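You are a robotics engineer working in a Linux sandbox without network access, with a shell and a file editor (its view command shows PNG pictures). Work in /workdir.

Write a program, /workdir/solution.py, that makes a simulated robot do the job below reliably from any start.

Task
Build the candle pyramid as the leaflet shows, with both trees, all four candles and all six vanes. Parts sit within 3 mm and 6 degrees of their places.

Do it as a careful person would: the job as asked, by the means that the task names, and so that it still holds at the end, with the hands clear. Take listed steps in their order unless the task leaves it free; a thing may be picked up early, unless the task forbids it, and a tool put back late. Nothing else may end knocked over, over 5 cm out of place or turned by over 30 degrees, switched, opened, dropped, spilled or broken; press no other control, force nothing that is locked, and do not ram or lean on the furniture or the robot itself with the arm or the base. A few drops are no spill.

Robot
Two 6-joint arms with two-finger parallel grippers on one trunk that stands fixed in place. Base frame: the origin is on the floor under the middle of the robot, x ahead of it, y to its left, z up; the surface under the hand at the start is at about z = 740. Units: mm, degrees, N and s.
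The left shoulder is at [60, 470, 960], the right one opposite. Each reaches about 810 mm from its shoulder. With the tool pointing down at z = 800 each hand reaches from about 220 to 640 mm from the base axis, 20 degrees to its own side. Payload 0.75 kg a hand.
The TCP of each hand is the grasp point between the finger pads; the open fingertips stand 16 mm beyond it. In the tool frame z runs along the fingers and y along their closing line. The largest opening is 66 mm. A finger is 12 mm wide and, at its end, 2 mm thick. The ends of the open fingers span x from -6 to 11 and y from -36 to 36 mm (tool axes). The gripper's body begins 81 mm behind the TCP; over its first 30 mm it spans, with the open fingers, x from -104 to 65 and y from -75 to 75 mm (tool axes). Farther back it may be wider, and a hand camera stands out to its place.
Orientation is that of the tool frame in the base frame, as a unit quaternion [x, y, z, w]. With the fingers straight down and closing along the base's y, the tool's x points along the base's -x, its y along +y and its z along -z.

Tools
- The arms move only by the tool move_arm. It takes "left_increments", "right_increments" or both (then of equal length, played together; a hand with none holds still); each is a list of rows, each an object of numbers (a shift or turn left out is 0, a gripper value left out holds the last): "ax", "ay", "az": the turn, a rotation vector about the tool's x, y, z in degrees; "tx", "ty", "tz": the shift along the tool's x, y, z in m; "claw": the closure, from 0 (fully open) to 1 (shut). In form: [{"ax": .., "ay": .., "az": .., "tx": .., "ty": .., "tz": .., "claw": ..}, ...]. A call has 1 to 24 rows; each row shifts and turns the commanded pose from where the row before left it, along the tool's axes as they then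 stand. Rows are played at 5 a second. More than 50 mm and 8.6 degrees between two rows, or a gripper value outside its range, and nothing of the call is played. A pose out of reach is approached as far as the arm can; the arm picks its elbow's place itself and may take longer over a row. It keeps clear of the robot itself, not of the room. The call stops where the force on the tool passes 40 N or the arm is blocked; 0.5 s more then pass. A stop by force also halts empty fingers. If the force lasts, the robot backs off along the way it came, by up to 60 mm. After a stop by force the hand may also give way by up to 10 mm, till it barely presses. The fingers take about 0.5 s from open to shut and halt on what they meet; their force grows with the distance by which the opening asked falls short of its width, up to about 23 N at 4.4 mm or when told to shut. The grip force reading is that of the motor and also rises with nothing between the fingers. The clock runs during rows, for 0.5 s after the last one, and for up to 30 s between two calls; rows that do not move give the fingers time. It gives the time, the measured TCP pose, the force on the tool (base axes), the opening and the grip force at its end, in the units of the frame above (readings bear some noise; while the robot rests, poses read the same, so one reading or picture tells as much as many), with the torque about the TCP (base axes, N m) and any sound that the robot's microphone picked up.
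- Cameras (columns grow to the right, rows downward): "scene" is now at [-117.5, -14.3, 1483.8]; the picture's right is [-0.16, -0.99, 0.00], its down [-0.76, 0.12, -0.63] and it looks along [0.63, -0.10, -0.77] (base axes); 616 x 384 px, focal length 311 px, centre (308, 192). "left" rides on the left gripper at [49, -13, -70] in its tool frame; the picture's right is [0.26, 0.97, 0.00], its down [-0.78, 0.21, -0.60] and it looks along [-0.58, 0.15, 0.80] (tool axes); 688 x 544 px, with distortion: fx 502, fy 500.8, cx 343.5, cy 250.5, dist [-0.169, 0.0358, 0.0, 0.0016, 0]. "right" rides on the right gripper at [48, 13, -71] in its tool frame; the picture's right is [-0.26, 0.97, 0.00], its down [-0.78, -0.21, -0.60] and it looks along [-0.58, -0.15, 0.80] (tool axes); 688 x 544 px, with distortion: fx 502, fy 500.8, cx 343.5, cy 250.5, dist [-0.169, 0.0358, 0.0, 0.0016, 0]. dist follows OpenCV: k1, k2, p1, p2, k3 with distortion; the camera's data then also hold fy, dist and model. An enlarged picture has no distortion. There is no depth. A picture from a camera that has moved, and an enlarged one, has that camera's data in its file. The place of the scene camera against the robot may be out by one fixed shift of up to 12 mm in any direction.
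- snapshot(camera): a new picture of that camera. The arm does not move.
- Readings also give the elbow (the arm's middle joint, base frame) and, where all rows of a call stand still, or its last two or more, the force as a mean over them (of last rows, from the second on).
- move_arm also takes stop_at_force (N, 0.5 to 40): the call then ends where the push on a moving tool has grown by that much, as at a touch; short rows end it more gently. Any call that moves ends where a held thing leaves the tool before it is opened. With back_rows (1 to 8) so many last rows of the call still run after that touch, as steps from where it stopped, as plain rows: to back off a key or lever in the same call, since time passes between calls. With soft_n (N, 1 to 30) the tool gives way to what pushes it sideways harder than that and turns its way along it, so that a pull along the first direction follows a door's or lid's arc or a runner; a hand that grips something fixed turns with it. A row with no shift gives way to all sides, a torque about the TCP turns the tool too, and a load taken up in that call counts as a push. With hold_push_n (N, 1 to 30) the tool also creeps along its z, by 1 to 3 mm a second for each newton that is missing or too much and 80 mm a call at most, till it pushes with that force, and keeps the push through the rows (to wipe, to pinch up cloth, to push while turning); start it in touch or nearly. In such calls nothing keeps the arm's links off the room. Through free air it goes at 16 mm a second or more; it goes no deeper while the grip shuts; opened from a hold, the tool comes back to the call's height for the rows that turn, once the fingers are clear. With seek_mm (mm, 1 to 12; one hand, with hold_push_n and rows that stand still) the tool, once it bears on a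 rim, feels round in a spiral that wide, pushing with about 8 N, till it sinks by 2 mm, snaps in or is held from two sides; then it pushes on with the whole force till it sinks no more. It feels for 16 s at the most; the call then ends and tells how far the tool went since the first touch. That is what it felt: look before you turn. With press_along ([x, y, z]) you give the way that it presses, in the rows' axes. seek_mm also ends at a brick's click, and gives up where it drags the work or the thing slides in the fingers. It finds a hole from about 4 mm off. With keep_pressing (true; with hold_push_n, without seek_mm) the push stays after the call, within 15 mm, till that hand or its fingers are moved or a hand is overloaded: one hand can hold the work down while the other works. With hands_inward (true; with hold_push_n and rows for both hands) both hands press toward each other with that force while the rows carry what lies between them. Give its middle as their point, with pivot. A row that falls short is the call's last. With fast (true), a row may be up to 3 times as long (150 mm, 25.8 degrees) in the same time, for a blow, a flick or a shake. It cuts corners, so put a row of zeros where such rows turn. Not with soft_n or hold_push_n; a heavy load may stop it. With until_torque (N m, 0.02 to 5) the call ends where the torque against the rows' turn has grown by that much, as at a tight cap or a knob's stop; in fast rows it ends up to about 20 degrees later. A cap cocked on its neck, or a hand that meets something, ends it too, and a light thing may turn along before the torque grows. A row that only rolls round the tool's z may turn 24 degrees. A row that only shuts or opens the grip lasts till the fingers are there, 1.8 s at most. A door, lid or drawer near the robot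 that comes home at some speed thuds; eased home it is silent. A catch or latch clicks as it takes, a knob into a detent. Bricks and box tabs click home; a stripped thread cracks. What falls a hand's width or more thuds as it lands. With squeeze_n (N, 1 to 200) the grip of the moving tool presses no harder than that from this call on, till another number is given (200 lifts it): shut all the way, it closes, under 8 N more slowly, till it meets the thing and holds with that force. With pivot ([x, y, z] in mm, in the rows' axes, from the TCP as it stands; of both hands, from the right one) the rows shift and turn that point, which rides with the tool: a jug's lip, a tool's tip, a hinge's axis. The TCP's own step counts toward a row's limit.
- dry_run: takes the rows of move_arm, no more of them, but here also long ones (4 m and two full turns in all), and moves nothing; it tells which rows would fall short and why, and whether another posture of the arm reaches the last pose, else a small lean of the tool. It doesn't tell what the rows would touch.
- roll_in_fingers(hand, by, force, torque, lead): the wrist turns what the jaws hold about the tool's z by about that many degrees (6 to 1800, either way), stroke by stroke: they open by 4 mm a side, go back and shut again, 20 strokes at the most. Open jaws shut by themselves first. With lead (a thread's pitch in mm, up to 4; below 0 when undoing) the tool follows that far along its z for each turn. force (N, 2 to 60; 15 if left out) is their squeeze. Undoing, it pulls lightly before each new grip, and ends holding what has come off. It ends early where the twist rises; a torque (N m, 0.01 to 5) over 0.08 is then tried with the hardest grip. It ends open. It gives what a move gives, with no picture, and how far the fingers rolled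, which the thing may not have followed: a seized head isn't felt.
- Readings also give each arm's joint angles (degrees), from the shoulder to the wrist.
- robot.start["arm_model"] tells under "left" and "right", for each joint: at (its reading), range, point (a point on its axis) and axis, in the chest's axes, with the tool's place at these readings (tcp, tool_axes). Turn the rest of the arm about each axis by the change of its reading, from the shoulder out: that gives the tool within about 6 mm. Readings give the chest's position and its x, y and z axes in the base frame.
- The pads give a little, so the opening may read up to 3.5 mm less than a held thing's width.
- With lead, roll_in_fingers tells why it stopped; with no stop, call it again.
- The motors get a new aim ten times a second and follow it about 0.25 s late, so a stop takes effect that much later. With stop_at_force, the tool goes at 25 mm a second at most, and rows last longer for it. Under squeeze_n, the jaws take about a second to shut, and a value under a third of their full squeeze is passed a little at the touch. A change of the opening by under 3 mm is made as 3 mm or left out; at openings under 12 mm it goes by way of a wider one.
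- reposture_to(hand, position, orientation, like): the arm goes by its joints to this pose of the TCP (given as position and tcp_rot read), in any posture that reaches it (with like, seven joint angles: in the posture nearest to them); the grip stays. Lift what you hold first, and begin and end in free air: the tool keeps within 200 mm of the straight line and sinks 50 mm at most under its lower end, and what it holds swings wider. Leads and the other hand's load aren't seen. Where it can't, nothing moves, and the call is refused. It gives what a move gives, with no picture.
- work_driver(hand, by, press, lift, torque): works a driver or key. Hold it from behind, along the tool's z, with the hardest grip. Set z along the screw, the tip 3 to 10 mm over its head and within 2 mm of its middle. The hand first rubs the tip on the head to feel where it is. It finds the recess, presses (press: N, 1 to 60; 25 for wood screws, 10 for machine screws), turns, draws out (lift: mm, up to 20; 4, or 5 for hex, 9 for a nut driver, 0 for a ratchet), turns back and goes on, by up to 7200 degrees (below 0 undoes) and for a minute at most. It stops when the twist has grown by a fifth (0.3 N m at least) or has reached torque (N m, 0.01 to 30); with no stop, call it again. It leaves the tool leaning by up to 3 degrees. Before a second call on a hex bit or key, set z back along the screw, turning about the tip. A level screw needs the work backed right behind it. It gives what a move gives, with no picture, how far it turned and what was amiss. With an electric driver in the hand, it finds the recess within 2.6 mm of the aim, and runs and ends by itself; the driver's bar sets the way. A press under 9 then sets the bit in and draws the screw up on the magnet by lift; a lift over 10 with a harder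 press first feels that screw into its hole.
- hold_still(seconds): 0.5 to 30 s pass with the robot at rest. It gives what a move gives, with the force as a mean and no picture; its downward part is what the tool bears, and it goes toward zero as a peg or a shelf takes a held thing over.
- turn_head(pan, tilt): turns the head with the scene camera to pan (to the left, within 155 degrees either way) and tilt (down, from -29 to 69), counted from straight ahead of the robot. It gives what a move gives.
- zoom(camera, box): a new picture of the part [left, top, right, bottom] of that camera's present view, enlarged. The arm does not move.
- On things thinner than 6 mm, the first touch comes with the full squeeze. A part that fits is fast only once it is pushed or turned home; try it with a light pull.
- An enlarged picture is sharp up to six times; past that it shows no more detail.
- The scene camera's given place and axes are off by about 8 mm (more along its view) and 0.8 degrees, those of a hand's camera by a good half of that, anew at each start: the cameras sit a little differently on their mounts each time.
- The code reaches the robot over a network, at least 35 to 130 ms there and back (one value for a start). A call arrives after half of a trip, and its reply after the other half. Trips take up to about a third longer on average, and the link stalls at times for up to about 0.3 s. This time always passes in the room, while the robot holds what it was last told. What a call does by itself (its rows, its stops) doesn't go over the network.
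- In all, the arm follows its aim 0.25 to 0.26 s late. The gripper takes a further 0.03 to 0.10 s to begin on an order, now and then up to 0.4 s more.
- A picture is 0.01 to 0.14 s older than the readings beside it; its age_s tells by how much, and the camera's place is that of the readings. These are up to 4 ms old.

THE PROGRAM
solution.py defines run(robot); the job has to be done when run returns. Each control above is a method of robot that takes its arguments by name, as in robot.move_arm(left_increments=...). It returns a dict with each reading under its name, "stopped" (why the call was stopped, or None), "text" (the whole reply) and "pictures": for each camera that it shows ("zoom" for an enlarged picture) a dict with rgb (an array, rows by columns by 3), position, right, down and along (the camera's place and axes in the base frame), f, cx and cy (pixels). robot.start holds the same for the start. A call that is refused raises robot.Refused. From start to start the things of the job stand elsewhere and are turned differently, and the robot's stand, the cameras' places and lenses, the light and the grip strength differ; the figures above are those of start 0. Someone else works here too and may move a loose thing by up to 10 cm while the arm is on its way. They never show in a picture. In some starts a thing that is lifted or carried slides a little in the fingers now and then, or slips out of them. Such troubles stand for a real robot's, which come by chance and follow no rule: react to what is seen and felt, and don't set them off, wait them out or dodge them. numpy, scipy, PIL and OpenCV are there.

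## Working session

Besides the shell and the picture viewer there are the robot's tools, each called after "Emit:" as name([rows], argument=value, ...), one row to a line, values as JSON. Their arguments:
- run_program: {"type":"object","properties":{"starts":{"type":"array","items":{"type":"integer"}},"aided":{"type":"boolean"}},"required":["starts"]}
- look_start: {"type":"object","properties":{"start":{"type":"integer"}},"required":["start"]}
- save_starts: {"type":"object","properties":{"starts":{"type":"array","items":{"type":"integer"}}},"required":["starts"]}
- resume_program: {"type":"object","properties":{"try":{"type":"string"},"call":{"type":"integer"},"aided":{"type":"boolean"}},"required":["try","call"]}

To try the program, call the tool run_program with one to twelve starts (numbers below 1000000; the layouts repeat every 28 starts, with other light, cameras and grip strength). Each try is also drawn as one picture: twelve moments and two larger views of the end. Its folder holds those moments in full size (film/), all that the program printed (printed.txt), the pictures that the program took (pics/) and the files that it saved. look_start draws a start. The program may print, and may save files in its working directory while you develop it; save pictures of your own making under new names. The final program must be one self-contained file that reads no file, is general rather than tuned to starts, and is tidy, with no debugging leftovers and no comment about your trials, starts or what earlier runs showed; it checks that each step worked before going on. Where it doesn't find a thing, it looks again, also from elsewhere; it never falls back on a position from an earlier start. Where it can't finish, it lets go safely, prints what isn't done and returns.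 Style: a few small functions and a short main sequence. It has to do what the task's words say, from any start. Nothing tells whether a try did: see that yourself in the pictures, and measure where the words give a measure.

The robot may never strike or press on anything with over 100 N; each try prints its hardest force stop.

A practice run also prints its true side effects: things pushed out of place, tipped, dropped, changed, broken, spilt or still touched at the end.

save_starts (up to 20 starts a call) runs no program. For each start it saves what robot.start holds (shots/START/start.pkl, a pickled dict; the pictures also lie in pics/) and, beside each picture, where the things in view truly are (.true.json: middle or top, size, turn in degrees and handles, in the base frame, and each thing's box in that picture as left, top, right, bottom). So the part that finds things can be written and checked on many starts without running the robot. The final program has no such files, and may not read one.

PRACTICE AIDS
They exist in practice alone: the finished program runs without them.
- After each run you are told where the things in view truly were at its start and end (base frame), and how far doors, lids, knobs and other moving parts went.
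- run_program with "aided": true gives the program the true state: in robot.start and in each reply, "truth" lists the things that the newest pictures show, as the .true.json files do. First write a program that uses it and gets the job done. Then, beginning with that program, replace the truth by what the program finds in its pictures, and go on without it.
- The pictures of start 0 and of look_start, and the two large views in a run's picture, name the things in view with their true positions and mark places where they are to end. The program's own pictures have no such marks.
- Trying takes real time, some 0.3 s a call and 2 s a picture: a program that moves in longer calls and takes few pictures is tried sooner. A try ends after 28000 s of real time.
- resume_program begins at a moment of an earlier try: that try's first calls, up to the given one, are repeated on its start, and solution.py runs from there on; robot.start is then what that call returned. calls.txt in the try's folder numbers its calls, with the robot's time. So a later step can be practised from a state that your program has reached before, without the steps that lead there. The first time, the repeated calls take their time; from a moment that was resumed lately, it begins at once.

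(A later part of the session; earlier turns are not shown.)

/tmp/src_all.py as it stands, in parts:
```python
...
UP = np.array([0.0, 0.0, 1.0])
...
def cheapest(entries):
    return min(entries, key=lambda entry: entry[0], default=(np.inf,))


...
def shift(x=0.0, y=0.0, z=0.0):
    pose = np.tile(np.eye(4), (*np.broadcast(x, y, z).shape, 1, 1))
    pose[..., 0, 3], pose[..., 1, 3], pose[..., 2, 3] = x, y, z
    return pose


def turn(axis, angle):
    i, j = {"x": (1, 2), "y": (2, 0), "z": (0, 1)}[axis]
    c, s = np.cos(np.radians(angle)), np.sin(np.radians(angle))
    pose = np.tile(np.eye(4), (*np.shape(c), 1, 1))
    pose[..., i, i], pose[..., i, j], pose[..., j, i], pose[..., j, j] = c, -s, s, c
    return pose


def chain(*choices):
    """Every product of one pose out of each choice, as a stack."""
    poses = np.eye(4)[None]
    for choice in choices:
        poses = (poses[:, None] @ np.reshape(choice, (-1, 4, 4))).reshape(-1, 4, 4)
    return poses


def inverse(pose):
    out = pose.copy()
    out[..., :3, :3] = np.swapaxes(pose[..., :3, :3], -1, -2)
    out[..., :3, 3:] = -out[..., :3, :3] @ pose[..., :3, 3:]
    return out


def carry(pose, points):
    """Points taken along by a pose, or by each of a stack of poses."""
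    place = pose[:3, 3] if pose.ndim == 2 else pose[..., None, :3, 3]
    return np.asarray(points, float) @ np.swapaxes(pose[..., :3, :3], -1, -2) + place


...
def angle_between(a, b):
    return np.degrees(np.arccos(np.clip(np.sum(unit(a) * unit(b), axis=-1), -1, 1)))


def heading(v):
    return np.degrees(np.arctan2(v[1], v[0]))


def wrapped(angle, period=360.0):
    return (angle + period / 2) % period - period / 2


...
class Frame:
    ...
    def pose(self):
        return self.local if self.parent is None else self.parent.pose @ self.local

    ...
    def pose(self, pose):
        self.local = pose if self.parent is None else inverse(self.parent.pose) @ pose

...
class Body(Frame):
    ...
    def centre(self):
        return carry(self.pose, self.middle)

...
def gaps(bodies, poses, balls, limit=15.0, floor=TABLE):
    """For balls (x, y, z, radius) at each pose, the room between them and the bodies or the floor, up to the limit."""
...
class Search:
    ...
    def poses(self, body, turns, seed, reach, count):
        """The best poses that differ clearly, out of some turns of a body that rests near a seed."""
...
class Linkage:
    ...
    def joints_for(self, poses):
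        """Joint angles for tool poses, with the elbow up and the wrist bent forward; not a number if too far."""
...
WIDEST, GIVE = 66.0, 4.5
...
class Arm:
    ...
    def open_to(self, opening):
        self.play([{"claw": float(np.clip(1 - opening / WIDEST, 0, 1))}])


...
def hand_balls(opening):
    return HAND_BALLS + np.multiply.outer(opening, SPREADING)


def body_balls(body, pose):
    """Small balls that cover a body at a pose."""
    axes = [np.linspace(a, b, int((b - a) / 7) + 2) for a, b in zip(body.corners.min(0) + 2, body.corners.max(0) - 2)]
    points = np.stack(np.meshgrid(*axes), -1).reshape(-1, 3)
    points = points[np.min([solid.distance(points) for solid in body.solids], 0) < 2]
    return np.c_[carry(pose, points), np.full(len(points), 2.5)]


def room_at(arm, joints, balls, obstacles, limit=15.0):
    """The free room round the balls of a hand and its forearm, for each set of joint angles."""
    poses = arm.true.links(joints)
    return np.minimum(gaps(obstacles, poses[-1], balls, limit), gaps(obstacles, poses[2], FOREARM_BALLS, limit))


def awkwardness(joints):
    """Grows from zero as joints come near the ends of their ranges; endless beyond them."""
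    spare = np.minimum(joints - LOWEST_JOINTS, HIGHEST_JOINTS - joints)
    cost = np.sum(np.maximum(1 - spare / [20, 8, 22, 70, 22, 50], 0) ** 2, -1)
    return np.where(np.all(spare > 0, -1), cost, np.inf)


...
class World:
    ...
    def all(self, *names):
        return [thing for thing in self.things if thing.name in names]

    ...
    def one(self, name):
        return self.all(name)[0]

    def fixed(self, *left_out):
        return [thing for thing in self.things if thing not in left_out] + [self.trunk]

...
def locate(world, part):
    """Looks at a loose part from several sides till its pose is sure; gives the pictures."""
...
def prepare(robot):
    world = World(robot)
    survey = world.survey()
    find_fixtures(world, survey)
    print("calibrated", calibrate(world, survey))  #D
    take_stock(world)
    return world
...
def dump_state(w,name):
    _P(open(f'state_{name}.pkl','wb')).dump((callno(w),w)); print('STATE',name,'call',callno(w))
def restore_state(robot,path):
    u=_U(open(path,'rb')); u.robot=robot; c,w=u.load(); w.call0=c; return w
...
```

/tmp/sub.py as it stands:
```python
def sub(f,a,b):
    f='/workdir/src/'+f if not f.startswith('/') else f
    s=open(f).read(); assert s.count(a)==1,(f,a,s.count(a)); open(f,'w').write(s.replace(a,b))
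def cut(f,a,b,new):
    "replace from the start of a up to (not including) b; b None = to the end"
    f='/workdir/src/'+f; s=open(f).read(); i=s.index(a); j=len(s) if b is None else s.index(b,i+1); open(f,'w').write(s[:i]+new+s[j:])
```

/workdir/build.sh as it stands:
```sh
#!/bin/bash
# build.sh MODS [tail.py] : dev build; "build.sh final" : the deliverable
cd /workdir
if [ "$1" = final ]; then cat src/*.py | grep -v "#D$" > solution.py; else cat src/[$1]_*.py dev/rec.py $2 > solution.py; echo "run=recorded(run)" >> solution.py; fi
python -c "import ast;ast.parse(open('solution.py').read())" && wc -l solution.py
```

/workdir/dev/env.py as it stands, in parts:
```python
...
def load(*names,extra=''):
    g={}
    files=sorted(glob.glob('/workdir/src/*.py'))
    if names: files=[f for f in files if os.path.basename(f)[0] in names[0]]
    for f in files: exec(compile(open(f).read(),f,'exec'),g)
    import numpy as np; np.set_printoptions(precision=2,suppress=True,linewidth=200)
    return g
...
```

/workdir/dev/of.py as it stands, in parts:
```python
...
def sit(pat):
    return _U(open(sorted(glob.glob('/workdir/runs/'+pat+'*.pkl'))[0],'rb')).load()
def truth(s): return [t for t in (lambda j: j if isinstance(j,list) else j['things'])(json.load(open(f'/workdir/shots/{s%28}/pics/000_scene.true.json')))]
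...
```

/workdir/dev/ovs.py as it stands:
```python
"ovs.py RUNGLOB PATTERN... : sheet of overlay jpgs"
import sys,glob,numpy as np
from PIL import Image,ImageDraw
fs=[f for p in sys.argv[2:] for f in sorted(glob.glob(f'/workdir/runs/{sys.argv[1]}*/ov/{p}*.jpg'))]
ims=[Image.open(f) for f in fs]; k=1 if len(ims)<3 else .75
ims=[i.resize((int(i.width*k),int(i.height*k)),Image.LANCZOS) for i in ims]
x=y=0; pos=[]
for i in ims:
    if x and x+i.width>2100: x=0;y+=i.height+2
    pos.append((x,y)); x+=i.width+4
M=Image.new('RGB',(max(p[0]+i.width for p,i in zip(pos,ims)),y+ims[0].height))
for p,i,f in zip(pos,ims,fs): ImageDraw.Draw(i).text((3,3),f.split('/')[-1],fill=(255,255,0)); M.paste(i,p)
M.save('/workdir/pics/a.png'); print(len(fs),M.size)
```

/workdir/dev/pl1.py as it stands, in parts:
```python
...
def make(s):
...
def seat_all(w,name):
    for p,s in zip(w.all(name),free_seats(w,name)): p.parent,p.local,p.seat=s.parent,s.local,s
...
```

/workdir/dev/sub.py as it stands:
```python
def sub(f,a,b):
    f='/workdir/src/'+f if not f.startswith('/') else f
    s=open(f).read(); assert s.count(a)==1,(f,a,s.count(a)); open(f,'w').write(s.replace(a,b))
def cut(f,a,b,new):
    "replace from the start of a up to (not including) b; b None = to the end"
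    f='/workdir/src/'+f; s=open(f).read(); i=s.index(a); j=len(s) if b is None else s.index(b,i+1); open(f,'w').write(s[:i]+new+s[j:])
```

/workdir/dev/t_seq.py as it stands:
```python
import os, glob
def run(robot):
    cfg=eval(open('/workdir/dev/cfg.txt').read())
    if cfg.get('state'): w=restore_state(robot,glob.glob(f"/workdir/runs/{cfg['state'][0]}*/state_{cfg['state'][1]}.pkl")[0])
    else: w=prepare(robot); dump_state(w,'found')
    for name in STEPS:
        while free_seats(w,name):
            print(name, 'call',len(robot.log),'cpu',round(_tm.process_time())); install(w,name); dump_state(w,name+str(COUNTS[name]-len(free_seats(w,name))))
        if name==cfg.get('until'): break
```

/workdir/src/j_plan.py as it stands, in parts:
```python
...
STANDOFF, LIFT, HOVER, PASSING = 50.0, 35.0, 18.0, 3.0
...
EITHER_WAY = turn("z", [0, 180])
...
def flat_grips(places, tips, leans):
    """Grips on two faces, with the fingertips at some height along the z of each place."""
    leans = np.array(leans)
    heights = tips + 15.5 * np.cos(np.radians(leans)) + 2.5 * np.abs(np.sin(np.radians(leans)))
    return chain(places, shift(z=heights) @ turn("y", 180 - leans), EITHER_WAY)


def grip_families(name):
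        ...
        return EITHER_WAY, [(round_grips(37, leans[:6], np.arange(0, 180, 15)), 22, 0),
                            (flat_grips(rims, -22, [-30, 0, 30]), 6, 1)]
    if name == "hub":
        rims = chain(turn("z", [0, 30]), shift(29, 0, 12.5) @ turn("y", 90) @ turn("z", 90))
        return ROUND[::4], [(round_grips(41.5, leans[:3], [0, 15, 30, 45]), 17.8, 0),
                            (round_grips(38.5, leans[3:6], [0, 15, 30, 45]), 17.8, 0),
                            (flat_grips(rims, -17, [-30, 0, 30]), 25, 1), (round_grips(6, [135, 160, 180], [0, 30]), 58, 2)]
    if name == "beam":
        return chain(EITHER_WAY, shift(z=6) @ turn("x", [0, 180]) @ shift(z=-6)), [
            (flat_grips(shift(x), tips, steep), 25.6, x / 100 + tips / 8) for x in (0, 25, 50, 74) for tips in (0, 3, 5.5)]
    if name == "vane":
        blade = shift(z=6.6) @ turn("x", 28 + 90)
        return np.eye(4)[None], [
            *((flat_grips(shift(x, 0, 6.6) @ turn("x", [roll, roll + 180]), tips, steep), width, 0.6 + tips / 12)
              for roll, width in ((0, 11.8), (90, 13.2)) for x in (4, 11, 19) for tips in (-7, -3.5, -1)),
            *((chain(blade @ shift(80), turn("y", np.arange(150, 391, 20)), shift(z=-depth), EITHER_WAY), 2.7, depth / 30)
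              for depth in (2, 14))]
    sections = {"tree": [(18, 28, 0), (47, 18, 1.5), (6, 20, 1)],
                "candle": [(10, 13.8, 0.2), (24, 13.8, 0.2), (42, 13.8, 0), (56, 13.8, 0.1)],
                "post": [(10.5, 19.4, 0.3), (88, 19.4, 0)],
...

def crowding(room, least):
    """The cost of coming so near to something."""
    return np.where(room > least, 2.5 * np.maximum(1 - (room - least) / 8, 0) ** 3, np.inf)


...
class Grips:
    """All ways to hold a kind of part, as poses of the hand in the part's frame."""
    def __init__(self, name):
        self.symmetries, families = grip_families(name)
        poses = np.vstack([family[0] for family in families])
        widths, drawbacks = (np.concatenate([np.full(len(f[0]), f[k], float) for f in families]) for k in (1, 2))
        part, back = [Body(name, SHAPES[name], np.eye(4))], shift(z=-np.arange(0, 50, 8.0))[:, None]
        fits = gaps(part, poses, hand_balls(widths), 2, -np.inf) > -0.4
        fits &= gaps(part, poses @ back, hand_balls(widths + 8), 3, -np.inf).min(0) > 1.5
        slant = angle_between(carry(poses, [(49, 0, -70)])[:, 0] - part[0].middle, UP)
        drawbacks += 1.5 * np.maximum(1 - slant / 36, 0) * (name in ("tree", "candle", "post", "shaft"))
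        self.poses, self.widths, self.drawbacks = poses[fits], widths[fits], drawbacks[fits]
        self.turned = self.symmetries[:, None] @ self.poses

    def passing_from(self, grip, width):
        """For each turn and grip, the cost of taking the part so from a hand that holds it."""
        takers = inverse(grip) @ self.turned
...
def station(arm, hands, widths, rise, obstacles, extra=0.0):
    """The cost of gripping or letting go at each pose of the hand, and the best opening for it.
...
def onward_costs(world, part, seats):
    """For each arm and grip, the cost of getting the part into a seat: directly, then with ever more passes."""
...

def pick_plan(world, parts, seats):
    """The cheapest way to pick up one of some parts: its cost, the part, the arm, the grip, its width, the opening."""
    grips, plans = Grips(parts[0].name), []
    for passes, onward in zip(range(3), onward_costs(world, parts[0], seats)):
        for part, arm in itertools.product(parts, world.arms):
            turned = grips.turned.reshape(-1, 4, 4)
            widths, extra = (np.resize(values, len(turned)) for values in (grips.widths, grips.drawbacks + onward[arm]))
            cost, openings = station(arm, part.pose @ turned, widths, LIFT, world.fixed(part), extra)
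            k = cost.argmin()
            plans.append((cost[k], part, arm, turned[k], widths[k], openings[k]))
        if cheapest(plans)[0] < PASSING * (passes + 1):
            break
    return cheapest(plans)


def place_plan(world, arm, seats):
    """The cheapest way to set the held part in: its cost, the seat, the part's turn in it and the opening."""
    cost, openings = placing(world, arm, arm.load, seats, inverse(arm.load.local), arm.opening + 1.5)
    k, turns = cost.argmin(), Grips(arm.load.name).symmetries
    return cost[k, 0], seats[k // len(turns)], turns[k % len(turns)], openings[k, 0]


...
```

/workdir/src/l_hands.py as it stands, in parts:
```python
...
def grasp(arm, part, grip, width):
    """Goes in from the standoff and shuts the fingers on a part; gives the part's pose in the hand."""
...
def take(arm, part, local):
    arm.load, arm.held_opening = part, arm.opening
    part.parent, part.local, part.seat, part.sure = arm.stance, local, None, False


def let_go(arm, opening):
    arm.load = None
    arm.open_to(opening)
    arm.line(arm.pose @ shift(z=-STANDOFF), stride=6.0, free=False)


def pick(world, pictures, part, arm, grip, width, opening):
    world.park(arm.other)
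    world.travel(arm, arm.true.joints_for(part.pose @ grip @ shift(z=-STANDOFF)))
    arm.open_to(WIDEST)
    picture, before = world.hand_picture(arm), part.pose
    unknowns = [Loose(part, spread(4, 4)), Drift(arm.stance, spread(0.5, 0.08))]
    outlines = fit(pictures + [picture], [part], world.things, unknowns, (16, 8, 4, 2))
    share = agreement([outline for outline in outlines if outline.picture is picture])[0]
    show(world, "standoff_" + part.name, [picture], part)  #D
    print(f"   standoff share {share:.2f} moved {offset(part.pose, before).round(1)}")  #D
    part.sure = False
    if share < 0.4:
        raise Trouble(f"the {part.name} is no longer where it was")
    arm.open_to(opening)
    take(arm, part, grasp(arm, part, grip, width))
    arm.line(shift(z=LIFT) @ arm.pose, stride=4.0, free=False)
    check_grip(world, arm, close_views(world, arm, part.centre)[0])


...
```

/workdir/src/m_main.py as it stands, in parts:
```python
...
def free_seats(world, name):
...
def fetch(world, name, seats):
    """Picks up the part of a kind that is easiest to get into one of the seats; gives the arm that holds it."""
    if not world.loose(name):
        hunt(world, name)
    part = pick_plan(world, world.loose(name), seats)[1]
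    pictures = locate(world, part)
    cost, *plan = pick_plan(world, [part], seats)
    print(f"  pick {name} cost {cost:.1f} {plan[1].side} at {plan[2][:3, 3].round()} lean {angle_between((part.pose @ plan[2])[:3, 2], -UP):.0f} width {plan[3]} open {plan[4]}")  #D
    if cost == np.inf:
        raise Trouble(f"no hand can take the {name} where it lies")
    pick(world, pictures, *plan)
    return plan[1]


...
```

Emit:
run_program(starts=[1])

```text
start 1: the program ran to its end; ended at 328 s after 163 calls; force stops 0; side effects: py bridge is still touched; picture: runs/026_start1/film.png
truly, at the start (base frame, mm): pyramid base middle [518.0, -45.0, 760.0], turned 91.0 degrees; slim candle middle [348.0, -255.0, 783.0], turned -90.0 degrees; slim candle middle [348.0, -321.0, 783.0], turned -90.0 degrees; slim candle middle [348.0, -387.0, 783.0], turned -90.0 degrees; slim candle middle [348.0, -453.0, 783.0], turned -90.0 degrees; turntable middle [517.0, -267.0, 771.0], turned -177.0 degrees; little fir tree middle [557.0, -489.0, 780.0], turned -28.0 degrees; little fir tree middle [418.0, -566.0, 772.0], turned -9.0 degrees; turned post middle [518.0, -380.0, 806.0], turned -90.0 degrees; turned post middle [518.0, -428.0, 806.0], turned -90.0 degrees; cross beam middle [704.0, -378.0, 746.0], turned -108.0 degrees; centre shaft middle [518.0, -476.0, 810.0], turned -90.0 degrees; fan hub middle [445.0, -452.0, 773.0], turned -5.0 degrees; fan vane middle [339.0, 392.0, 755.0], turned -103.0 degrees; fan vane middle [414.0, 321.0, 768.0], turned -3.0 degrees; fan vane middle [470.0, 161.0, 756.0], turned 74.0 degrees
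truly, at the end (base frame, mm): pyramid base middle [518.0, -45.0, 760.0], turned 91.0 degrees; slim candle middle [348.0, -255.0, 783.0], turned -90.0 degrees; slim candle middle [348.0, -321.0, 783.0], turned -90.0 degrees; slim candle middle [348.0, -387.0, 783.0], turned -90.0 degrees; slim candle middle [348.0, -453.0, 783.0], turned -90.0 degrees; turntable middle [485.0, -316.0, 771.0], turned -177.0 degrees; little fir tree middle [557.0, -489.0, 780.0], turned -28.0 degrees; little fir tree middle [418.0, -566.0, 772.0], turned -9.0 degrees; turned post middle [518.0, -380.0, 806.0], turned -90.0 degrees; turned post middle [518.0, -428.0, 806.0], turned -90.0 degrees; cross beam middle [726.0, -379.0, 778.0], turned -125.0 degrees; centre shaft middle [518.0, -476.0, 810.0], turned -90.0 degrees; fan hub middle [445.0, -452.0, 773.0], turned -5.0 degrees; fan vane middle [339.0, 392.0, 755.0], turned -103.0 degrees; fan vane middle [414.0, 321.0, 768.0], turned -3.0 degrees; fan vane middle [470.0, 161.0, 756.0], turned 74.0 degrees
 766.] [ 0.35  0.35 -0.87] [ 0.71 -0.71  0.  ]
      feed aim 2.4 miss [-0.  -0.8 -2.7 -0.1  0.2  0.1] F [-16.3   2.8   5. ]
      feed aim -0.1 miss [ 0.4 -0.4 -0.9 -0.   0.1 -0.1] F [-10.6   1.1   4.9]
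      feed aim -2.5 miss [-2.3 -0.  -0.9  0.   0.4 -0.1] F [-16.3   2.1   4.8]
short 0.8519999113458425 [-16.3   2.1   4.8]
miss [-0.4 -1.8  1.  -0.1  0.4 -0.2] [-14.3   2.9   4.2]
   identify beam share 1.00 merit 2034/1196 at [ 702.  -378.2  746.9] tilt 0
MOVED (0, -25) [-0.2 -7.5  0.5 -0.1 -0.6  1.5]
tip 0.0 right [ 680. -442.  767.] [ 0.35  0.35 -0.87] [ 0.71 -0.71  0.  ]
      feed aim 1.9 miss [ 1.6  0.4 -0.8  0.   0.1  0.2] F [-0.1 -0.3  2.5]
      feed aim -0.6 miss [ 1.4  0.4 -0.6  0.   0.1  0.2] F [-10.9   0.7   4.6]
      feed aim -3.1 miss [ 1.2  0.5 -0.6 -0.1  0.1  0.3] F [-13.6   1.4   6.7]
      feed aim -3.9 miss [-1.7  0.1 -0.5 -0.   0.5  0.1] F [-16.1   1.9   8.4]
      feed aim -4.0 miss [-1.8  0.  -0.3 -0.3  0.7  0.5] F [14.8 -2.   5.3]
      feed aim -4.2 miss [-1.6  0.1 -0.4 -0.3  0.8  0.6] F [ 8.8 -1.   4.6]
short 0.38715399596878797 [ 8.8 -1.   4.6]
miss [-3.   6.4 -0.4  0.1  0.5  0.6] [-1.4 -1.   5.9]
   identify beam share 1.00 merit 2037/1265 at [ 703.  -363.5  746.7] tilt 0
MOVED (0, 25) [ 1.1 14.6 -0.1  0.   0.1 -0.4]
tip 0.0 right [ 681. -427.  767.] [ 0.35  0.35 -0.87] [ 0.71 -0.71  0.  ]
      feed aim 2.4 miss [ 1.1 -1.1 -2.7 -0.2  0.1 -0.2] F [-11.3   0.8   4.8]
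      feed aim -0.1 miss [ 0.5 -1.1 -0.6 -0.2  0.1 -0.2] F [-15.7   1.8   5.9]
      feed aim -2.6 miss [-1.2 -0.9 -0.9 -0.2  0.3 -0. ] F [-15.9   1.    7.4]
      feed aim -3.6 miss [-1.7 -0.9 -0.6 -0.4  0.7  0.3] F [15.4 -1.5  6.3]
      feed aim -3.9 miss [-1.3 -1.  -0.7 -0.3  0.7  0.2] F [17.2 -0.9  4.8]
      feed aim -3.8 miss [ 1.6 -0.1 -0.8 -0.1  0.5 -0.2] F [18.5 -1.8 -4.8]
short 0.7535299043903478 [18.5 -1.8 -4.8]
miss [-1.5 -0.8 -0.7 -0.3  0.6 -0.1] [19.  -1.7 -3.8]
   identify beam share 1.00 merit 2016/1292 at [ 701.  -363.7  746.9] tilt 1
MOVED (-14, 0) [-2.  -0.2  0.2  0.1  0.5 -1. ]
STATE dragged call 146
skew 2.1049425544973346 right 29.7184605276716 -15 45 5 45.718460527671596
      feed aim 5.0 miss [ 2.6  2.3 -3.5  0.1  0.1 -0.1] F [-15.8   2.4   6.1]
      feed aim 2.5 miss [ 1.1  1.5 -1.8  0.1  0.1 -0. ] F [-14.8   1.6   6.6]
      feed aim 0.0 miss [ 1.1 -0.5  0.1  0.2  0.  -0.2] F [-13.    2.6   5.5]
      feed aim -0.0 miss [ 1.  -0.5  0.3  0.2  0.  -0.2] F [-14.2   2.2   5.5]
-0.16886068875755814
opening 25.2
opening 25.2
calls 164 cpu 46
```

```bash
cd /workdir/dev && python - <<'EOF'
import pickle
s=pickle.load(open('/workdir/shots/0/start.pkl','rb'))
print(s['arm_model']['right']['range'])
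EOF
python ovs.py 026 '*around' '*shut' '*lifted'
```

```text
[[-175.0, 175.0], [-104.0, 70.0], [0.0, 0.0], [2.0, 178.0], [-175.0, 175.0], [-105.0, 126.0], [-175.0, 175.0]]
3 (2044, 722)
```

View /workdir/pics/a.png

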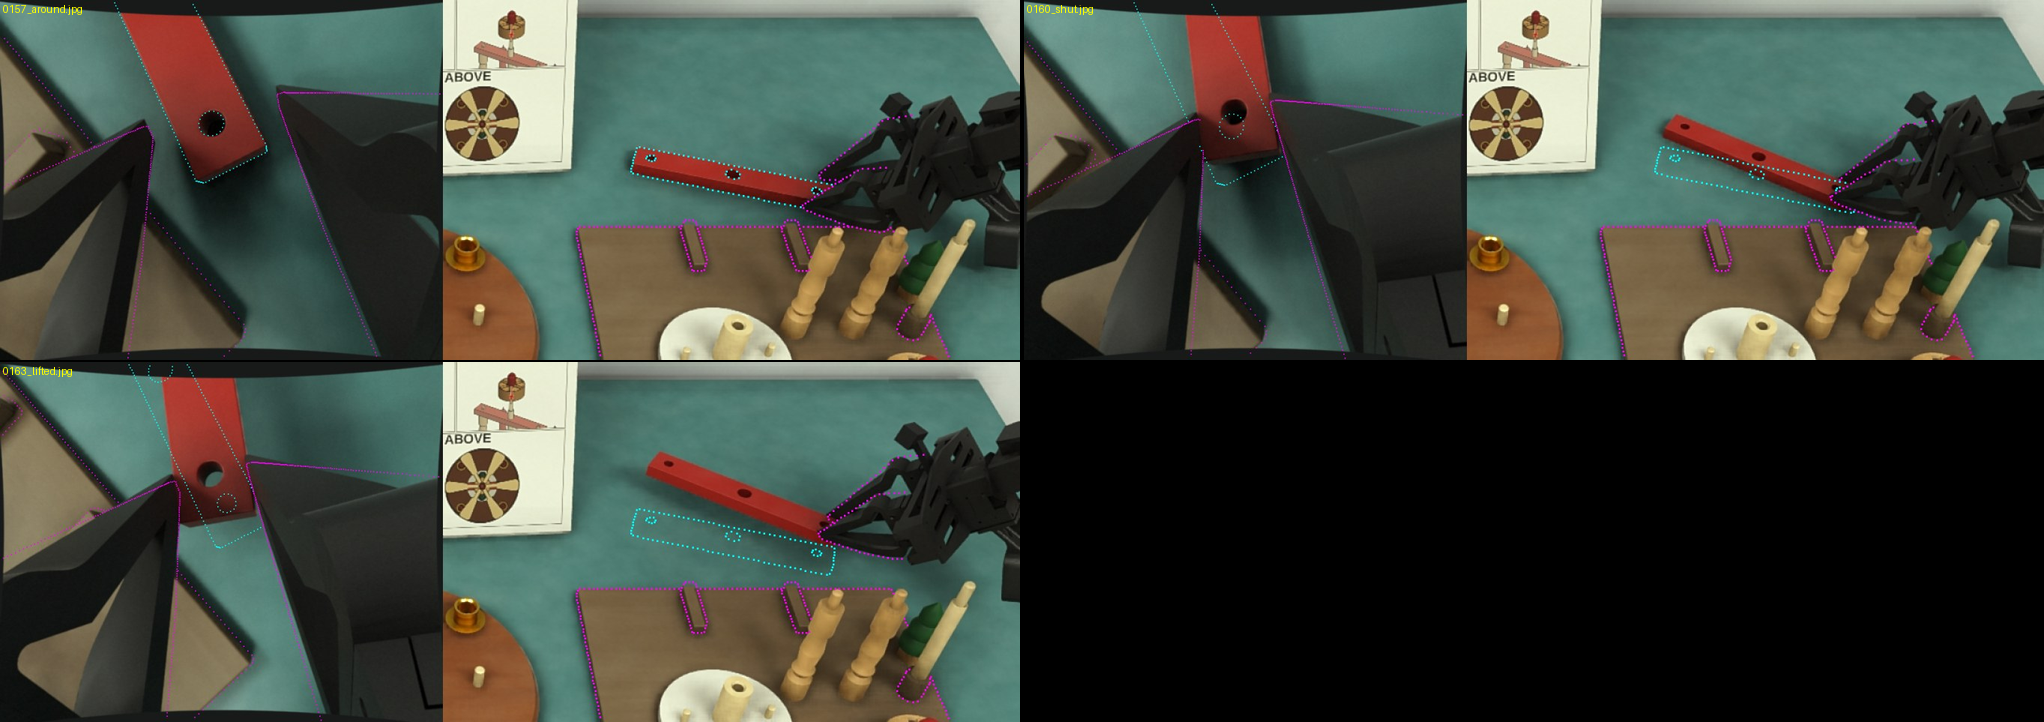

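```bash
cd /workdir/dev && python - <<'EOF'
from sub import *
sub('j_plan.py','''        return chain(EITHER_WAY, shift(z=6) @ turn("x", [0, 180]) @ shift(z=-6)), [
            (flat_grips(shift(x), tips, steep), 25.6, x / 100 + tips / 8) for x in (0, 25, 50, 74) for tips in (0, 3, 5.5)]
''','''        return chain(EITHER_WAY, shift(z=6) @ turn("x", [0, 180]) @ shift(z=-6)), [
            (flat_grips(shift(x), tips, angles), 25.6, (x / 80) ** 3 + tips / 8) for tips in (0, 2.5, 5)
            for x, angles in ((0, steep), (25, steep), (50, steep), (72, steep[:5]), (86, [-45, -60]), (93, [-52, -64]))]
''')
sub('j_plan.py','''def crowding(''','''def askew(grips):
    """Ways to pinch the end of the beam at an angle, so that it swings about a corner into line with the pads.

    Each is the number of a grip, the beam's swing, the width to open for and the drawback.
    """
    for k, grip in enumerate(grips):
        x, _, z = carry(grip, [0, 0, 15.5])
        for angle in (-52, -45, -37, -30, -22, -15, 15, 22, 30, 37, 45, 52) if x > 70 else ():
            side, slope = np.sign(angle), np.tan(np.radians(abs(angle)))
            span = 25.6 * np.hypot(1, slope) + (90 - x) * slope
            if span < WIDEST - 7 and z + (90 - x) * (-grip[2, 2] - 0.35) < 14 - 3 * slope:
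                yield k, shift(90, -12.8 * side) @ turn("z", angle) @ shift(-90, side * span / 2), span, 0.5 + 3 * slope


def crowding(''')
sub('j_plan.py','''        self.turned = self.symmetries[:, None] @ self.poses
''','''        self.turned = self.symmetries[:, None] @ self.poses
        ways_in = [(k, np.eye(4), width, 0.0) for k, width in enumerate(self.widths)]
        self.ways_in = [np.array(column) for column in zip(*ways_in, *(askew(self.poses) if name == "beam" else ()))]
''')
cut('j_plan.py','def pick_plan','def place_plan','''def pick_plan(world, parts, seats):
    """The cheapest way to pick up one of some parts: its cost, the part, the arm, the swing, grip, width and opening."""
    grips, plans = Grips(parts[0].name), []
    numbers, swings, spans, drawbacks = grips.ways_in
    hands = chain(grips.symmetries, swings @ grips.poses[numbers])
    for passes, onward in zip(range(3), onward_costs(world, parts[0], seats)):
        for part, arm in itertools.product(parts, world.arms):
            extra = np.resize(drawbacks + (grips.drawbacks + onward[arm])[numbers], len(hands))
            cost, openings = station(arm, part.pose @ hands, np.resize(spans, len(hands)), LIFT, world.fixed(part), extra)
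            k = cost.argmin()
            at = k // len(numbers), numbers[k % len(numbers)]
            plans.append((cost[k], part, arm, hands[k], grips.turned[at], grips.widths[at[1]], openings[k]))
        if cheapest(plans)[0] < PASSING * (passes + 1):
            break
    return cheapest(plans)


''')
sub('j_plan.py','its cost, the part, the arm, the swing, grip, width and opening."""','''its cost, the part, the arm, the hand's pose on the part before
    and after it shuts, the grip's width and the opening.
    """''')
sub('l_hands.py','def pick(world, pictures, part, arm, grip, width, opening):','def pick(world, pictures, part, arm, way_in, grip, width, opening):')
sub('l_hands.py','arm.true.joints_for(part.pose @ grip @ shift(z=-STANDOFF)))\n    arm.open_to(WIDEST)','arm.true.joints_for(part.pose @ way_in @ shift(z=-STANDOFF)))\n    arm.open_to(WIDEST)')
sub('l_hands.py','''    arm.open_to(opening)
    take(arm, part, grasp(''','''    arm.open_to(opening)
    part.pose = part.pose @ way_in @ inverse(grip)
    take(arm, part, grasp(''')
sub('m_main.py','width {plan[3]} open {plan[4]}','width {plan[4]} open {plan[5]} skew {angle_between(plan[2][:3, 1], plan[3][:3, 1]):.0f}')
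EOF
cat > pl4.py <<'EOF'
from pl1 import *
for s in [0,1,13,17,18,19,22,23,26,27,10,7,11,15]:
    w=make(s); b=w.one('beam'); t=[t for t in truth(s) if t['name']=='cross beam'][0]
    if s==0: b.pose=sit('025*/ov/0458')[2].pose
    elif 3<t['tilt']<10:
        c=b.centre; opts=[shift(*c)@turn('z',t['yaw'])@turn('y',k*t['tilt'])@shift(*-b.middle) for k in (1,-1)]
        b.pose=max(opts,key=lambda p:gaps(w.fixed(b),np.eye(4),body_balls(b,p)))
    for n in ('turntable','tree','post','candle'): seat_all(w,n)
    t0=time.time(); p=pick_plan(w,[b],free_seats(w,'beam'))
    print(s,f'{p[0]:.1f}',p[2].side,p[4][:3,3].round(),'lean',angle_between((b.pose@p[3])[:3,2],-UP).round(),'skew',angle_between(p[3][:3,1],p[4][:3,1]).round(),p[6].round(),round(time.time()-t0),flush=True)
print(len(Grips('beam').poses),len(Grips('beam').ways_in[0]))
EOF
python pl4.py; ls -d ../runs/*start51 ../runs/*start18
```

```text
0 8.0 right [-86.   0.  15.] lean 53.0 skew 15.0 47.0 3
1 7.0 right [86.  0. 18.] lean 45.0 skew 15.0 47.0 0
13 8.1 left [-86.   0.  18.] lean 45.0 skew 15.0 47.0 1
17 5.7 right [86.  0. 13.] lean 39.0 skew 15.0 47.0 0
18 inf left [ 0.  0. 10.] lean 66.0 skew 0.0 0.0 1
19 6.8 right [-86.   0.  18.] lean 38.0 skew 15.0 47.0 0
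22 4.2 right [25.  0. 18.] lean 36.0 skew 0.0 42.0 0
23 inf left [ 0.  0. 10.] lean 60.0 skew 0.0 0.0 0
26 11.1 right [-86.   0.  18.] lean 45.0 skew 30.0 46.0 1
27 8.7 right [-86.   0.  18.] lean 45.0 skew 15.0 47.0 1
10 0.0 right [ 0.  0. 13.] lean 45.0 skew 0.0 42.0 0
7 3.5 right [25.  0. 16.] lean 6.0 skew 0.0 42.0 0
11 3.2 right [50.  0. 16.] lean 15.0 skew 0.0 42.0 0
15 3.6 right [25.  0. 18.] lean 11.0 skew 0.0 42.0 0
195 467
../runs/008_start18
../runs/018_start51
```

```bash
cd /workdir/dev && cat > t_prep.py <<'EOF'
def run(robot):
    w=prepare(robot); locate(w,w.one('beam')); dump_state(w,'found')
EOF
cd .. && ./build.sh a-m dev/t_prep.py
```

```text
2035 solution.py
```

Emit:
run_program(starts=[18,23])

```text
start 18: the program ran to its end; ended at 211 s after 86 calls; force stops 0; side effects: none; picture: runs/027_start18/film.png
truly, at the start (base frame, mm): pyramid base middle [518.0, -100.0, 760.0], turned -90.0 degrees; slim candle middle [424.0, -312.0, 783.0], turned -83.0 degrees; slim candle middle [432.0, -377.0, 783.0], turned -83.0 degrees; slim candle middle [440.0, -443.0, 783.0], turned -83.0 degrees; slim candle middle [448.0, -508.0, 783.0], turned -83.0 degrees; turntable middle [592.0, -324.0, 771.0], turned -83.0 degrees; little fir tree middle [466.0, -337.0, 780.0], turned -65.0 degrees; little fir tree middle [347.0, -264.0, 772.0], turned 44.0 degrees; turned post middle [608.0, -415.0, 806.0], turned -83.0 degrees; turned post middle [614.0, -463.0, 806.0], turned -83.0 degrees; cross beam middle [765.0, -438.0, 751.0], turned 74.0 degrees; centre shaft middle [619.0, -511.0, 810.0], turned -83.0 degrees; fan hub middle [544.0, -498.0, 773.0], turned 167.0 degrees; fan vane middle [496.0, 333.0, 768.0], turned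 -8.0 degrees; fan vane middle [484.0, 249.0, 768.0], turned -8.0 degrees; fan vane middle [453.0, 152.0, 757.0], turned 100.0 degrees
truly, at the end (base frame, mm): pyramid base middle [518.0, -100.0, 760.0], turned -90.0 degrees; slim candle middle [424.0, -312.0, 783.0], turned -83.0 degrees; slim candle middle [432.0, -377.0, 783.0], turned -83.0 degrees; slim candle middle [440.0, -443.0, 783.0], turned -83.0 degrees; slim candle middle [448.0, -508.0, 783.0], turned -83.0 degrees; turntable middle [592.0, -324.0, 771.0], turned -83.0 degrees; little fir tree middle [466.0, -337.0, 780.0], turned -65.0 degrees; little fir tree middle [347.0, -264.0, 772.0], turned 44.0 degrees; turned post middle [608.0, -415.0, 806.0], turned -83.0 degrees; turned post middle [614.0, -463.0, 806.0], turned -83.0 degrees; cross beam middle [765.0, -438.0, 751.0], turned 74.0 degrees; centre shaft middle [619.0, -511.0, 810.0], turned -83.0 degrees; fan hub middle [544.0, -498.0, 773.0], turned 167.0 degrees; fan vane middle [496.0, 333.0, 768.0], turned -8.0 degrees; fan vane middle [484.0, 249.0, 768.0], turned -8.0 degrees; fan vane middle [453.0, 152.0, 757.0], turned 100.0 degrees
calibrated 0.8363858363858364
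   found turntable at [ 594. -326.  771.] tilt 0
   found hub at [ 545. -498.  774.] tilt 9
   found beam at [ 774. -444.  746.] tilt 12
   found tree at [ 347. -265.  772.] tilt 8
   found tree at [ 466. -338.  782.] tilt 5
   found vane at [507. 334. 771.] tilt 167
   found vane at [493. 250. 770.] tilt 169
   found vane at [542. 119. 755.] tilt 47
   found vane at [597. 112. 762.] tilt 58
   found vane at [445. 151. 765.] tilt 11
   found vane at [340. 267. 756.] tilt 82
   identify beam share 1.00 merit 1982/1282 at [ 766.6 -439.9  752.3] tilt 6
STATE found call 86
calls 87 cpu 45

start 23: the program ran to its end; ended at 195 s after 82 calls; force stops 0; side effects: none; picture: runs/027_start23/film.png
truly, at the start (base frame, mm): pyramid base middle [570.0, -57.0, 760.0], turned 85.0 degrees; slim candle middle [446.0, -282.0, 783.0], turned -96.0 degrees; slim candle middle [439.0, -347.0, 783.0], turned -96.0 degrees; slim candle middle [433.0, -413.0, 783.0], turned -96.0 degrees; slim candle middle [426.0, -479.0, 783.0], turned -96.0 degrees; turntable middle [597.0, -282.0, 771.0], turned 3.0 degrees; little fir tree middle [532.0, -444.0, 780.0], turned 161.0 degrees; little fir tree middle [774.0, -249.0, 772.0], turned -54.0 degrees; turned post middle [603.0, -423.0, 806.0], turned -96.0 degrees; turned post middle [598.0, -471.0, 806.0], turned -96.0 degrees; cross beam middle [730.0, -506.0, 746.0], turned -96.0 degrees; centre shaft middle [593.0, -519.0, 810.0], turned -96.0 degrees; fan hub middle [452.0, -546.0, 770.0], turned 100.0 degrees; fan vane middle [613.0, 468.0, 752.0], turned -131.0 degrees; fan vane middle [392.0, 227.0, 752.0], turned -99.0 degrees; fan vane middle [526.0, 195.0, 760.0], turned -127.0 degrees
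truly, at the end (base frame, mm): pyramid base middle [570.0, -57.0, 760.0], turned 85.0 degrees; slim candle middle [446.0, -282.0, 783.0], turned -96.0 degrees; slim candle middle [439.0, -347.0, 783.0], turned -96.0 degrees; slim candle middle [433.0, -413.0, 783.0], turned -96.0 degrees; slim candle middle [426.0, -479.0, 783.0], turned -96.0 degrees; turntable middle [597.0, -282.0, 771.0], turned 3.0 degrees; little fir tree middle [532.0, -444.0, 780.0], turned 161.0 degrees; little fir tree middle [774.0, -249.0, 772.0], turned -54.0 degrees; turned post middle [603.0, -423.0, 806.0], turned -96.0 degrees; turned post middle [598.0, -471.0, 806.0], turned -96.0 degrees; cross beam middle [730.0, -506.0, 746.0], turned -96.0 degrees; centre shaft middle [593.0, -519.0, 810.0], turned -96.0 degrees; fan hub middle [452.0, -546.0, 770.0], turned 100.0 degrees; fan vane middle [613.0, 468.0, 752.0], turned -131.0 degrees; fan vane middle [392.0, 227.0, 752.0], turned -99.0 degrees; fan vane middle [526.0, 195.0, 760.0], turned -127.0 degrees
calibrated 0.800647894343384
   found turntable at [ 596. -278.  770.] tilt 0
   found hub at [ 450. -540.  772.] tilt 18
   found beam at [ 733. -505.  746.] tilt 22
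   found tree at [ 532. -440.  779.] tilt 2
   found tree at [ 772. -243.  773.] tilt 15
   found vane at [522. 451. 756.] tilt 72
   found vane at [763. 346. 754.] tilt 140
   found vane at [606. 470. 756.] tilt 80
   found vane at [521. 197. 764.] tilt 82
   found vane at [382. 235. 766.] tilt 78
   found vane at [727. 188. 764.] tilt 72
   identify beam share 1.00 merit 1478/1066 at [ 729.8 -502.7  745.8] tilt 0
STATE found call 82
calls 83 cpu 44
```

```bash
cd /workdir/dev && cat > pl5.py <<'EOF'
from pl1 import *
def load(run): return restore_state(None,glob.glob(f'/workdir/runs/{run}/state_found.pkl')[0])
if __name__=='__main__':
 for run in ['027_start18','027_start23']:
    w=load(run); b=w.one('beam')
    for n in ('turntable','tree','post','candle'): seat_all(w,n)
    a=w.arms[1]; print(run,b.centre.round(),a.errors.round(1),carry(inverse(w.one('rack').pose)@b.pose,[(90,0,6),(-90,0,6)]).round(1))
    g=Grips('beam'); n,sw,sp,dr=g.ways_in
    for sym in g.symmetries:
      for k,s_,span in zip(n,sw,sp):
        H=b.pose@sym@s_@g.poses[k]; q=a.true.joints_for(H)
        if np.isfinite(q).all() and H[2,2]<0 and H[2,0]<0 and q[1]<73:
            st=np.stack([H,H@shift(z=-18),H@shift(z=-50),shift(z=35)@H]); Q=a.true.joints_for(st)
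            print('  ',round(heading(s_[:,0])),g.poses[k][:3,3].round(),round(angle_between(g.poses[k][:3,2],-UP)),q.round(),awkwardness(Q).max().round(1),room_at(a,Q,hand_balls(span+8),[],9).min().round(1),[(x.name,float(r)) for x in w.fixed(b) for r in [room_at(a,Q,hand_balls(span+8),[x],9).min().round(1)] if r<room_at(a,Q,hand_balls(span+8),[],9).min().round(1)])
EOF
python pl5.py
```

```text
027_start18 [ 767. -440.  752.] [ 0.7  0.6  0.4 -2.  -0.4  0.5] [[-14.7 358.7   8.4]
 [151.  288.6  15.8]]
   -45 [86.  0. 13.] 45 [-10.  69.  40.  36.  46. -58.] inf 5.4 [('rack', -0.5), ('shaft', -1.2)]
   -45 [86.  0. 10.] 60 [-12.  66.  55.  71.  36. -92.] 0.9 4.4 [('rack', -1.4), ('shaft', -16.7)]
   -37 [86.  0. 10.] 60 [-14.  71.  45.  65.  46. -90.] inf 4.5 [('rack', -1.0), ('shaft', -9.3)]
   -52 [93.  0. 12.] 52 [-10.  63.  57.  52.  30. -70.] 0.3 5.7 [('rack', -1.0), ('shaft', -13.0)]
   -45 [93.  0. 12.] 52 [-12.  66.  51.  52.  39. -74.] 0.8 5.6 [('rack', -0.5), ('shaft', -19.4)]
   -37 [93.  0. 12.] 52 [-14.  71.  40.  50.  50. -76.] inf 5.6 [('rack', -0.2), ('shaft', -4.7)]
   -52 [93.  0.  9.] 64 [ -11.   63.   65.   91.   28. -109.] 0.3 3.2 [('rack', -4.5), ('shaft', -20.6)]
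   -45 [93.  0.  9.] 64 [ -13.   66.   59.   81.   36. -103.] 0.8 2.8 [('rack', -1.2), ('shaft', -17.0)]
   -37 [93.  0.  9.] 64 [-16.  71.  49.  73.  47. -98.] inf 2.2 [('rack', -0.8), ('shaft', -10.1)]
   -45 [86.  0. 15.] 45 [-10.  69.  40.  36.  46. -58.] inf 7.9 [('rack', 1.9), ('shaft', -1.0)]
   -45 [86.  0. 12.] 60 [-12.  66.  55.  70.  36. -92.] 0.8 6.9 [('rack', 1.1), ('shaft', -16.9)]
   -37 [86.  0. 12.] 60 [-14.  71.  45.  64.  46. -89.] inf 6.9 [('rack', 1.5), ('shaft', -9.3)]
   -52 [93.  0. 14.] 52 [-10.  63.  57.  51.  30. -69.] 0.3 8.1 [('rack', 1.5), ('shaft', -12.5)]
   -45 [93.  0. 14.] 52 [-12.  66.  51.  51.  39. -74.] 0.8 8.1 [('rack', 1.9), ('shaft', -19.3)]
   -37 [93.  0. 14.] 52 [-14.  71.  40.  50.  50. -76.] inf 8.1 [('rack', 2.3), ('shaft', -4.6)]
   -52 [93.  0. 12.] 64 [ -11.   63.   65.   90.   28. -108.] 0.3 5.7 [('rack', -2.1), ('shaft', -20.4)]
   -45 [93.  0. 12.] 64 [ -13.   66.   59.   81.   36. -103.] 0.7 5.3 [('rack', 1.3), ('shaft', -17.3)]
   -37 [93.  0. 12.] 64 [-16.  71.  49.  72.  47. -98.] inf 4.7 [('rack', 1.7), ('shaft', -10.0)]
   -45 [86.  0. 15.] 60 [-12.  66.  55.  70.  36. -91.] 0.7 9.0 [('rack', 3.6), ('shaft', -17.1)]
   -37 [86.  0. 15.] 60 [-14.  71.  45.  64.  46. -89.] inf 9.0 [('rack', 4.0), ('shaft', -9.2)]
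   -52 [93.  0. 17.] 52 [-10.  63.  57.  51.  30. -69.] 0.2 9.0 [('rack', 4.0), ('shaft', -11.2)]
   -45 [93.  0. 17.] 52 [-12.  66.  51.  51.  39. -74.] 0.7 9.0 [('rack', 4.4), ('shaft', -19.1)]
   -37 [93.  0. 17.] 52 [-14.  71.  40.  50.  50. -76.] inf 9.0 [('rack', 4.8), ('shaft', -4.4)]
   -52 [93.  0. 14.] 64 [ -11.   63.   65.   90.   28. -108.] 0.2 8.2 [('rack', 0.4), ('shaft', -20.2)]
   -45 [93.  0. 14.] 64 [ -13.   66.   59.   81.   36. -102.] 0.7 7.8 [('rack', 3.8), ('shaft', -17.6)]
   -37 [93.  0. 14.] 64 [-16.  70.  49.  72.  47. -97.] inf 7.1 [('rack', 4.2), ('shaft', -9.8)]
027_start23 [ 730. -503.  746.] [-0.7 -0.1  0.5  2.4 -1.7 -3.1] [[  6.  306.1   6.8]
 [186.  305.2   7.3]]
   52 [93.  0. 12.] 52 [ 15.  73.  40. -59.  52.  91.] inf -2.9 [('rack', -9.4)]
   52 [93.  0. 14.] 52 [ 15.  73.  40. -59.  52.  91.] inf -0.4 [('rack', -9.4)]
   52 [93.  0. 17.] 52 [ 15.  72.  41. -59.  52.  91.] inf 2.1 [('rack', -8.0)]
   -45 [86.  0. 13.] 45 [-19.  72.  38.  48.  53. -82.] inf -2.5 [('rack', -6.3)]
   -45 [86.  0. 10.] 60 [ -22.   73.   46.   72.   52. -104.] inf -8.8 []
   -52 [93.  0. 12.] 52 [-20.  66.  54.  65.  43. -95.] 0.9 -2.8 [('rack', -6.4)]
   -45 [93.  0. 12.] 52 [-21.  71.  43.  60.  52. -94.] inf -2.8 []
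   -52 [93.  0.  9.] 64 [ -21.   69.   57.   87.   46. -116.] inf -16.5 []
   -45 [86.  0. 15.] 45 [-19.  72.  38.  48.  54. -82.] inf 0.0 [('rack', -5.4)]
   -45 [86.  0. 12.] 60 [ -22.   72.   46.   72.   52. -104.] inf -6.3 []
   -52 [93.  0. 14.] 52 [-20.  66.  54.  65.  43. -95.] 0.8 -0.3 [('rack', -5.7)]
   -45 [93.  0. 14.] 52 [-21.  71.  44.  60.  52. -93.] inf -0.3 [('rack', -2.1)]
   -52 [93.  0. 12.] 64 [ -21.   68.   58.   87.   46. -116.] inf -14.0 []
   -45 [86.  0. 15.] 60 [ -22.   72.   46.   72.   52. -104.] inf -3.8 [('rack', -4.8)]
   -52 [93.  0. 17.] 52 [-20.  66.  54.  65.  43. -95.] 0.7 2.2 [('rack', -4.5)]
   -45 [93.  0. 17.] 52 [-21.  71.  44.  59.  52. -93.] inf 2.2 [('rack', -1.9)]
   -52 [93.  0. 14.] 64 [ -21.   68.   58.   87.   46. -116.] inf -11.5 []
```

```bash
cd /workdir/dev && cat > pl6.py <<'EOF'
from pl5 import *
for s in range(28):
    V=[t for t in truth(s) if t['name']=='fan vane']; o=[]
    for t in V:
        r=np.array(t['centre'][:2])-[60,470]; o.append(f"{np.hypot(*r):.0f}/{wrapped(t['yaw']-heading(r)):.0f}/t{t.get('tilt',0)}")
    print(s,' '.join(o))
for run in ['027_start18','027_start23']:
    w=load(run); print([(round(np.hypot(*(v.centre[:2]-[60,470]))),round(wrapped(heading(v.pose[:,0])-heading(v.centre[:2]-[60,470])))) for v in w.all('vane')])
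EOF
python pl6.py
```

```text
0 374/119/t77 357/39/t51 508/-103/t56
1 290/-87/t17 384/20/t2 513/111/t72
2 573/-104/t49 331/-177/t135 479/32/t22
3 304/-159/t77 308/-148/t28 672/111/t77
4 253/-100/t25 350/36/t2 391/79/t10
5 363/172/t28 434/35/t31 474/46/t2
6 313/-169/t42 301/161/t77 428/-134/t28
7 468/-43/t77 329/84/t34 500/2/t2
8 337/-88/t78 377/21/t2 394/96/t25
9 311/18/t49 283/-41/t77 507/-36/t77
10 497/-52/t77 535/14/t77 359/164/t77
11 297/13/t2 399/36/t151 430/111/t77
12 358/79/t49 451/81/t77 458/43/t2
13 483/-98/t78 361/10/t2 339/163/t77
14 341/-132/t65 360/25/t2 403/36/t2
15 252/-108/t77 329/180/t77 424/11/t77
16 320/32/t2 358/-143/t10 411/-125/t40
17 451/13/t2 425/-150/t28 516/32/t2
18 457/9/t2 478/20/t2 506/139/t9
19 234/44/t117 531/-13/t77 375/-160/t77
20 341/14/t77 329/-20/t77 385/27/t77
21 429/152/t77 314/25/t2 387/-95/t69
22 327/-126/t40 446/-170/t10 631/-179/t77
23 553/-131/t77 411/-63/t77 541/-96/t77
24 355/-23/t11 712/37/t61 540/-32/t49
25 237/110/t76 456/34/t61 366/122/t27
26 274/-116/t78 350/15/t2 416/124/t65
27 218/71/t77 391/-158/t100 338/-52/t77
[(468, 11), (486, 20), (596, -70), (646, 90), (500, 139), (345, -61)]
[(462, 81), (714, 67), (546, -133), (535, -95), (399, -78), (725, -27)]
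```

```bash
cd /workdir; for r in 025_start0 026_start1 027_start18 027_start23; do ls -l --time-style=full-iso runs/$r/solution.py runs/$r/printed.txt runs/$r/log.pkl $(ls runs/$r/pics/* | head -1) | awk '{print $7,$9}'; awk '{print $4}' runs/$r/calls.txt | sort | uniq -c | tr '\n' ' '; echo; done; grep found runs/026_start1/printed.txt | head -3; ls -l --time-style=full-iso solution.py
```

```text
04:26:16.603993429 runs/025_start0/log.pkl
00:00:00.000000000 runs/025_start0/pics/147_zoom.json
04:26:16.603993429 runs/025_start0/printed.txt
04:16:40.213299066 runs/025_start0/solution.py
    323 move_arm      76 snapshot       1 turn_head      58 zoom 
04:55:19.743915147 runs/026_start1/log.pkl
00:00:00.000000000 runs/026_start1/pics/000_left.json
04:55:19.743915147 runs/026_start1/printed.txt
04:52:57.099524118 runs/026_start1/solution.py
     97 move_arm      36 snapshot       1 turn_head      29 zoom 
04:59:31.151903856 runs/027_start18/log.pkl
00:00:00.000000000 runs/027_start18/pics/000_left.json
04:59:31.151903856 runs/027_start18/printed.txt
04:57:32.115011959 runs/027_start18/solution.py
     44 move_arm      24 snapshot       1 turn_head      17 zoom 
04:59:28.167903990 runs/027_start23/log.pkl
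00:00:00.000000000 runs/027_start23/pics/000_left.json
04:59:28.167903990 runs/027_start23/printed.txt
04:57:31.569541276 runs/027_start23/solution.py
     40 move_arm      24 snapshot       1 turn_head      17 zoom 
   found turntable at [ 482. -312.  771.] tilt 0
   found hub at [ 445. -449.  773.] tilt 4
   found beam at [ 702. -371.  746.] tilt 8
-rw-r--r-- 1 agent agent 105556 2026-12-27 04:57:20.938906686 +0000 solution.py
```

```bash
cd /workdir/dev && python - <<'EOF'
from sub import *
sub('j_plan.py','''turn("y", 180 - leans), EITHER_WAY)''','''turn("y", 180 - leans), EITHER_WAY @ shift(-3.5))''')
sub('j_plan.py','(-52, -45, -37, -30, -22, -15, 15, 22, 30, 37, 45, 52)','(-36, -29, -22, -15, 15, 22, 29, 36)')
sub('j_plan.py','''for x, angles in ((0, steep), (25, steep), (50, steep), (72, steep[:5]), (86, [-45, -60]), (93, [-52, -64]))]''','''for x, angles in ((0, steep), (25, steep), (50, steep), (72, steep[:5]), (84, [-38, -49, -60]))]''')
sub('j_plan.py','for tips in (0, 2.5, 5)','for tips in (0.5, 3, 5.5)')
sub('j_plan.py','x, _, z = carry(grip, [0, 0, 15.5])','x, _, z = carry(grip, [3.5, 0, 15.5])')
EOF
python pl4.py; echo "dict(until='vane',state=('025','candle4'))" > cfg.txt; cd ..; ./build.sh a-m dev/t_seq.py
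```

```text
0 8.8 right [-86.   0.  12.] lean 53.0 skew 15.0 40.0 3
1 7.0 right [87.  0. 15.] lean 38.0 skew 15.0 47.0 0
13 8.8 left [-87.   0.  15.] lean 38.0 skew 15.0 47.0 0
17 5.8 right [87.  0. 12.] lean 32.0 skew 15.0 47.0 0
18 inf left [2. 0. 7.] lean 66.0 skew 0.0 0.0 0
19 7.1 right [-86.   0.  10.] lean 43.0 skew 29.0 55.0 0
22 3.8 right [23. -0. 16.] lean 36.0 skew 0.0 42.0 0
23 inf left [2. 0. 7.] lean 60.0 skew 0.0 0.0 0
26 9.8 right [-81.   0.  19.] lean 38.0 skew 36.0 59.0 0
27 7.6 right [-87.   0.  15.] lean 38.0 skew 22.0 50.0 0
10 0.2 right [ 2.  0. 11.] lean 45.0 skew 0.0 42.0 0
7 3.4 right [28.  0. 16.] lean 6.0 skew 0.0 42.0 0
11 2.7 right [ 3.  0. 17.] lean 30.0 skew 0.0 42.0 0
15 3.4 right [28.  0. 17.] lean 11.0 skew 0.0 42.0 0
189 317
2042 solution.py
```

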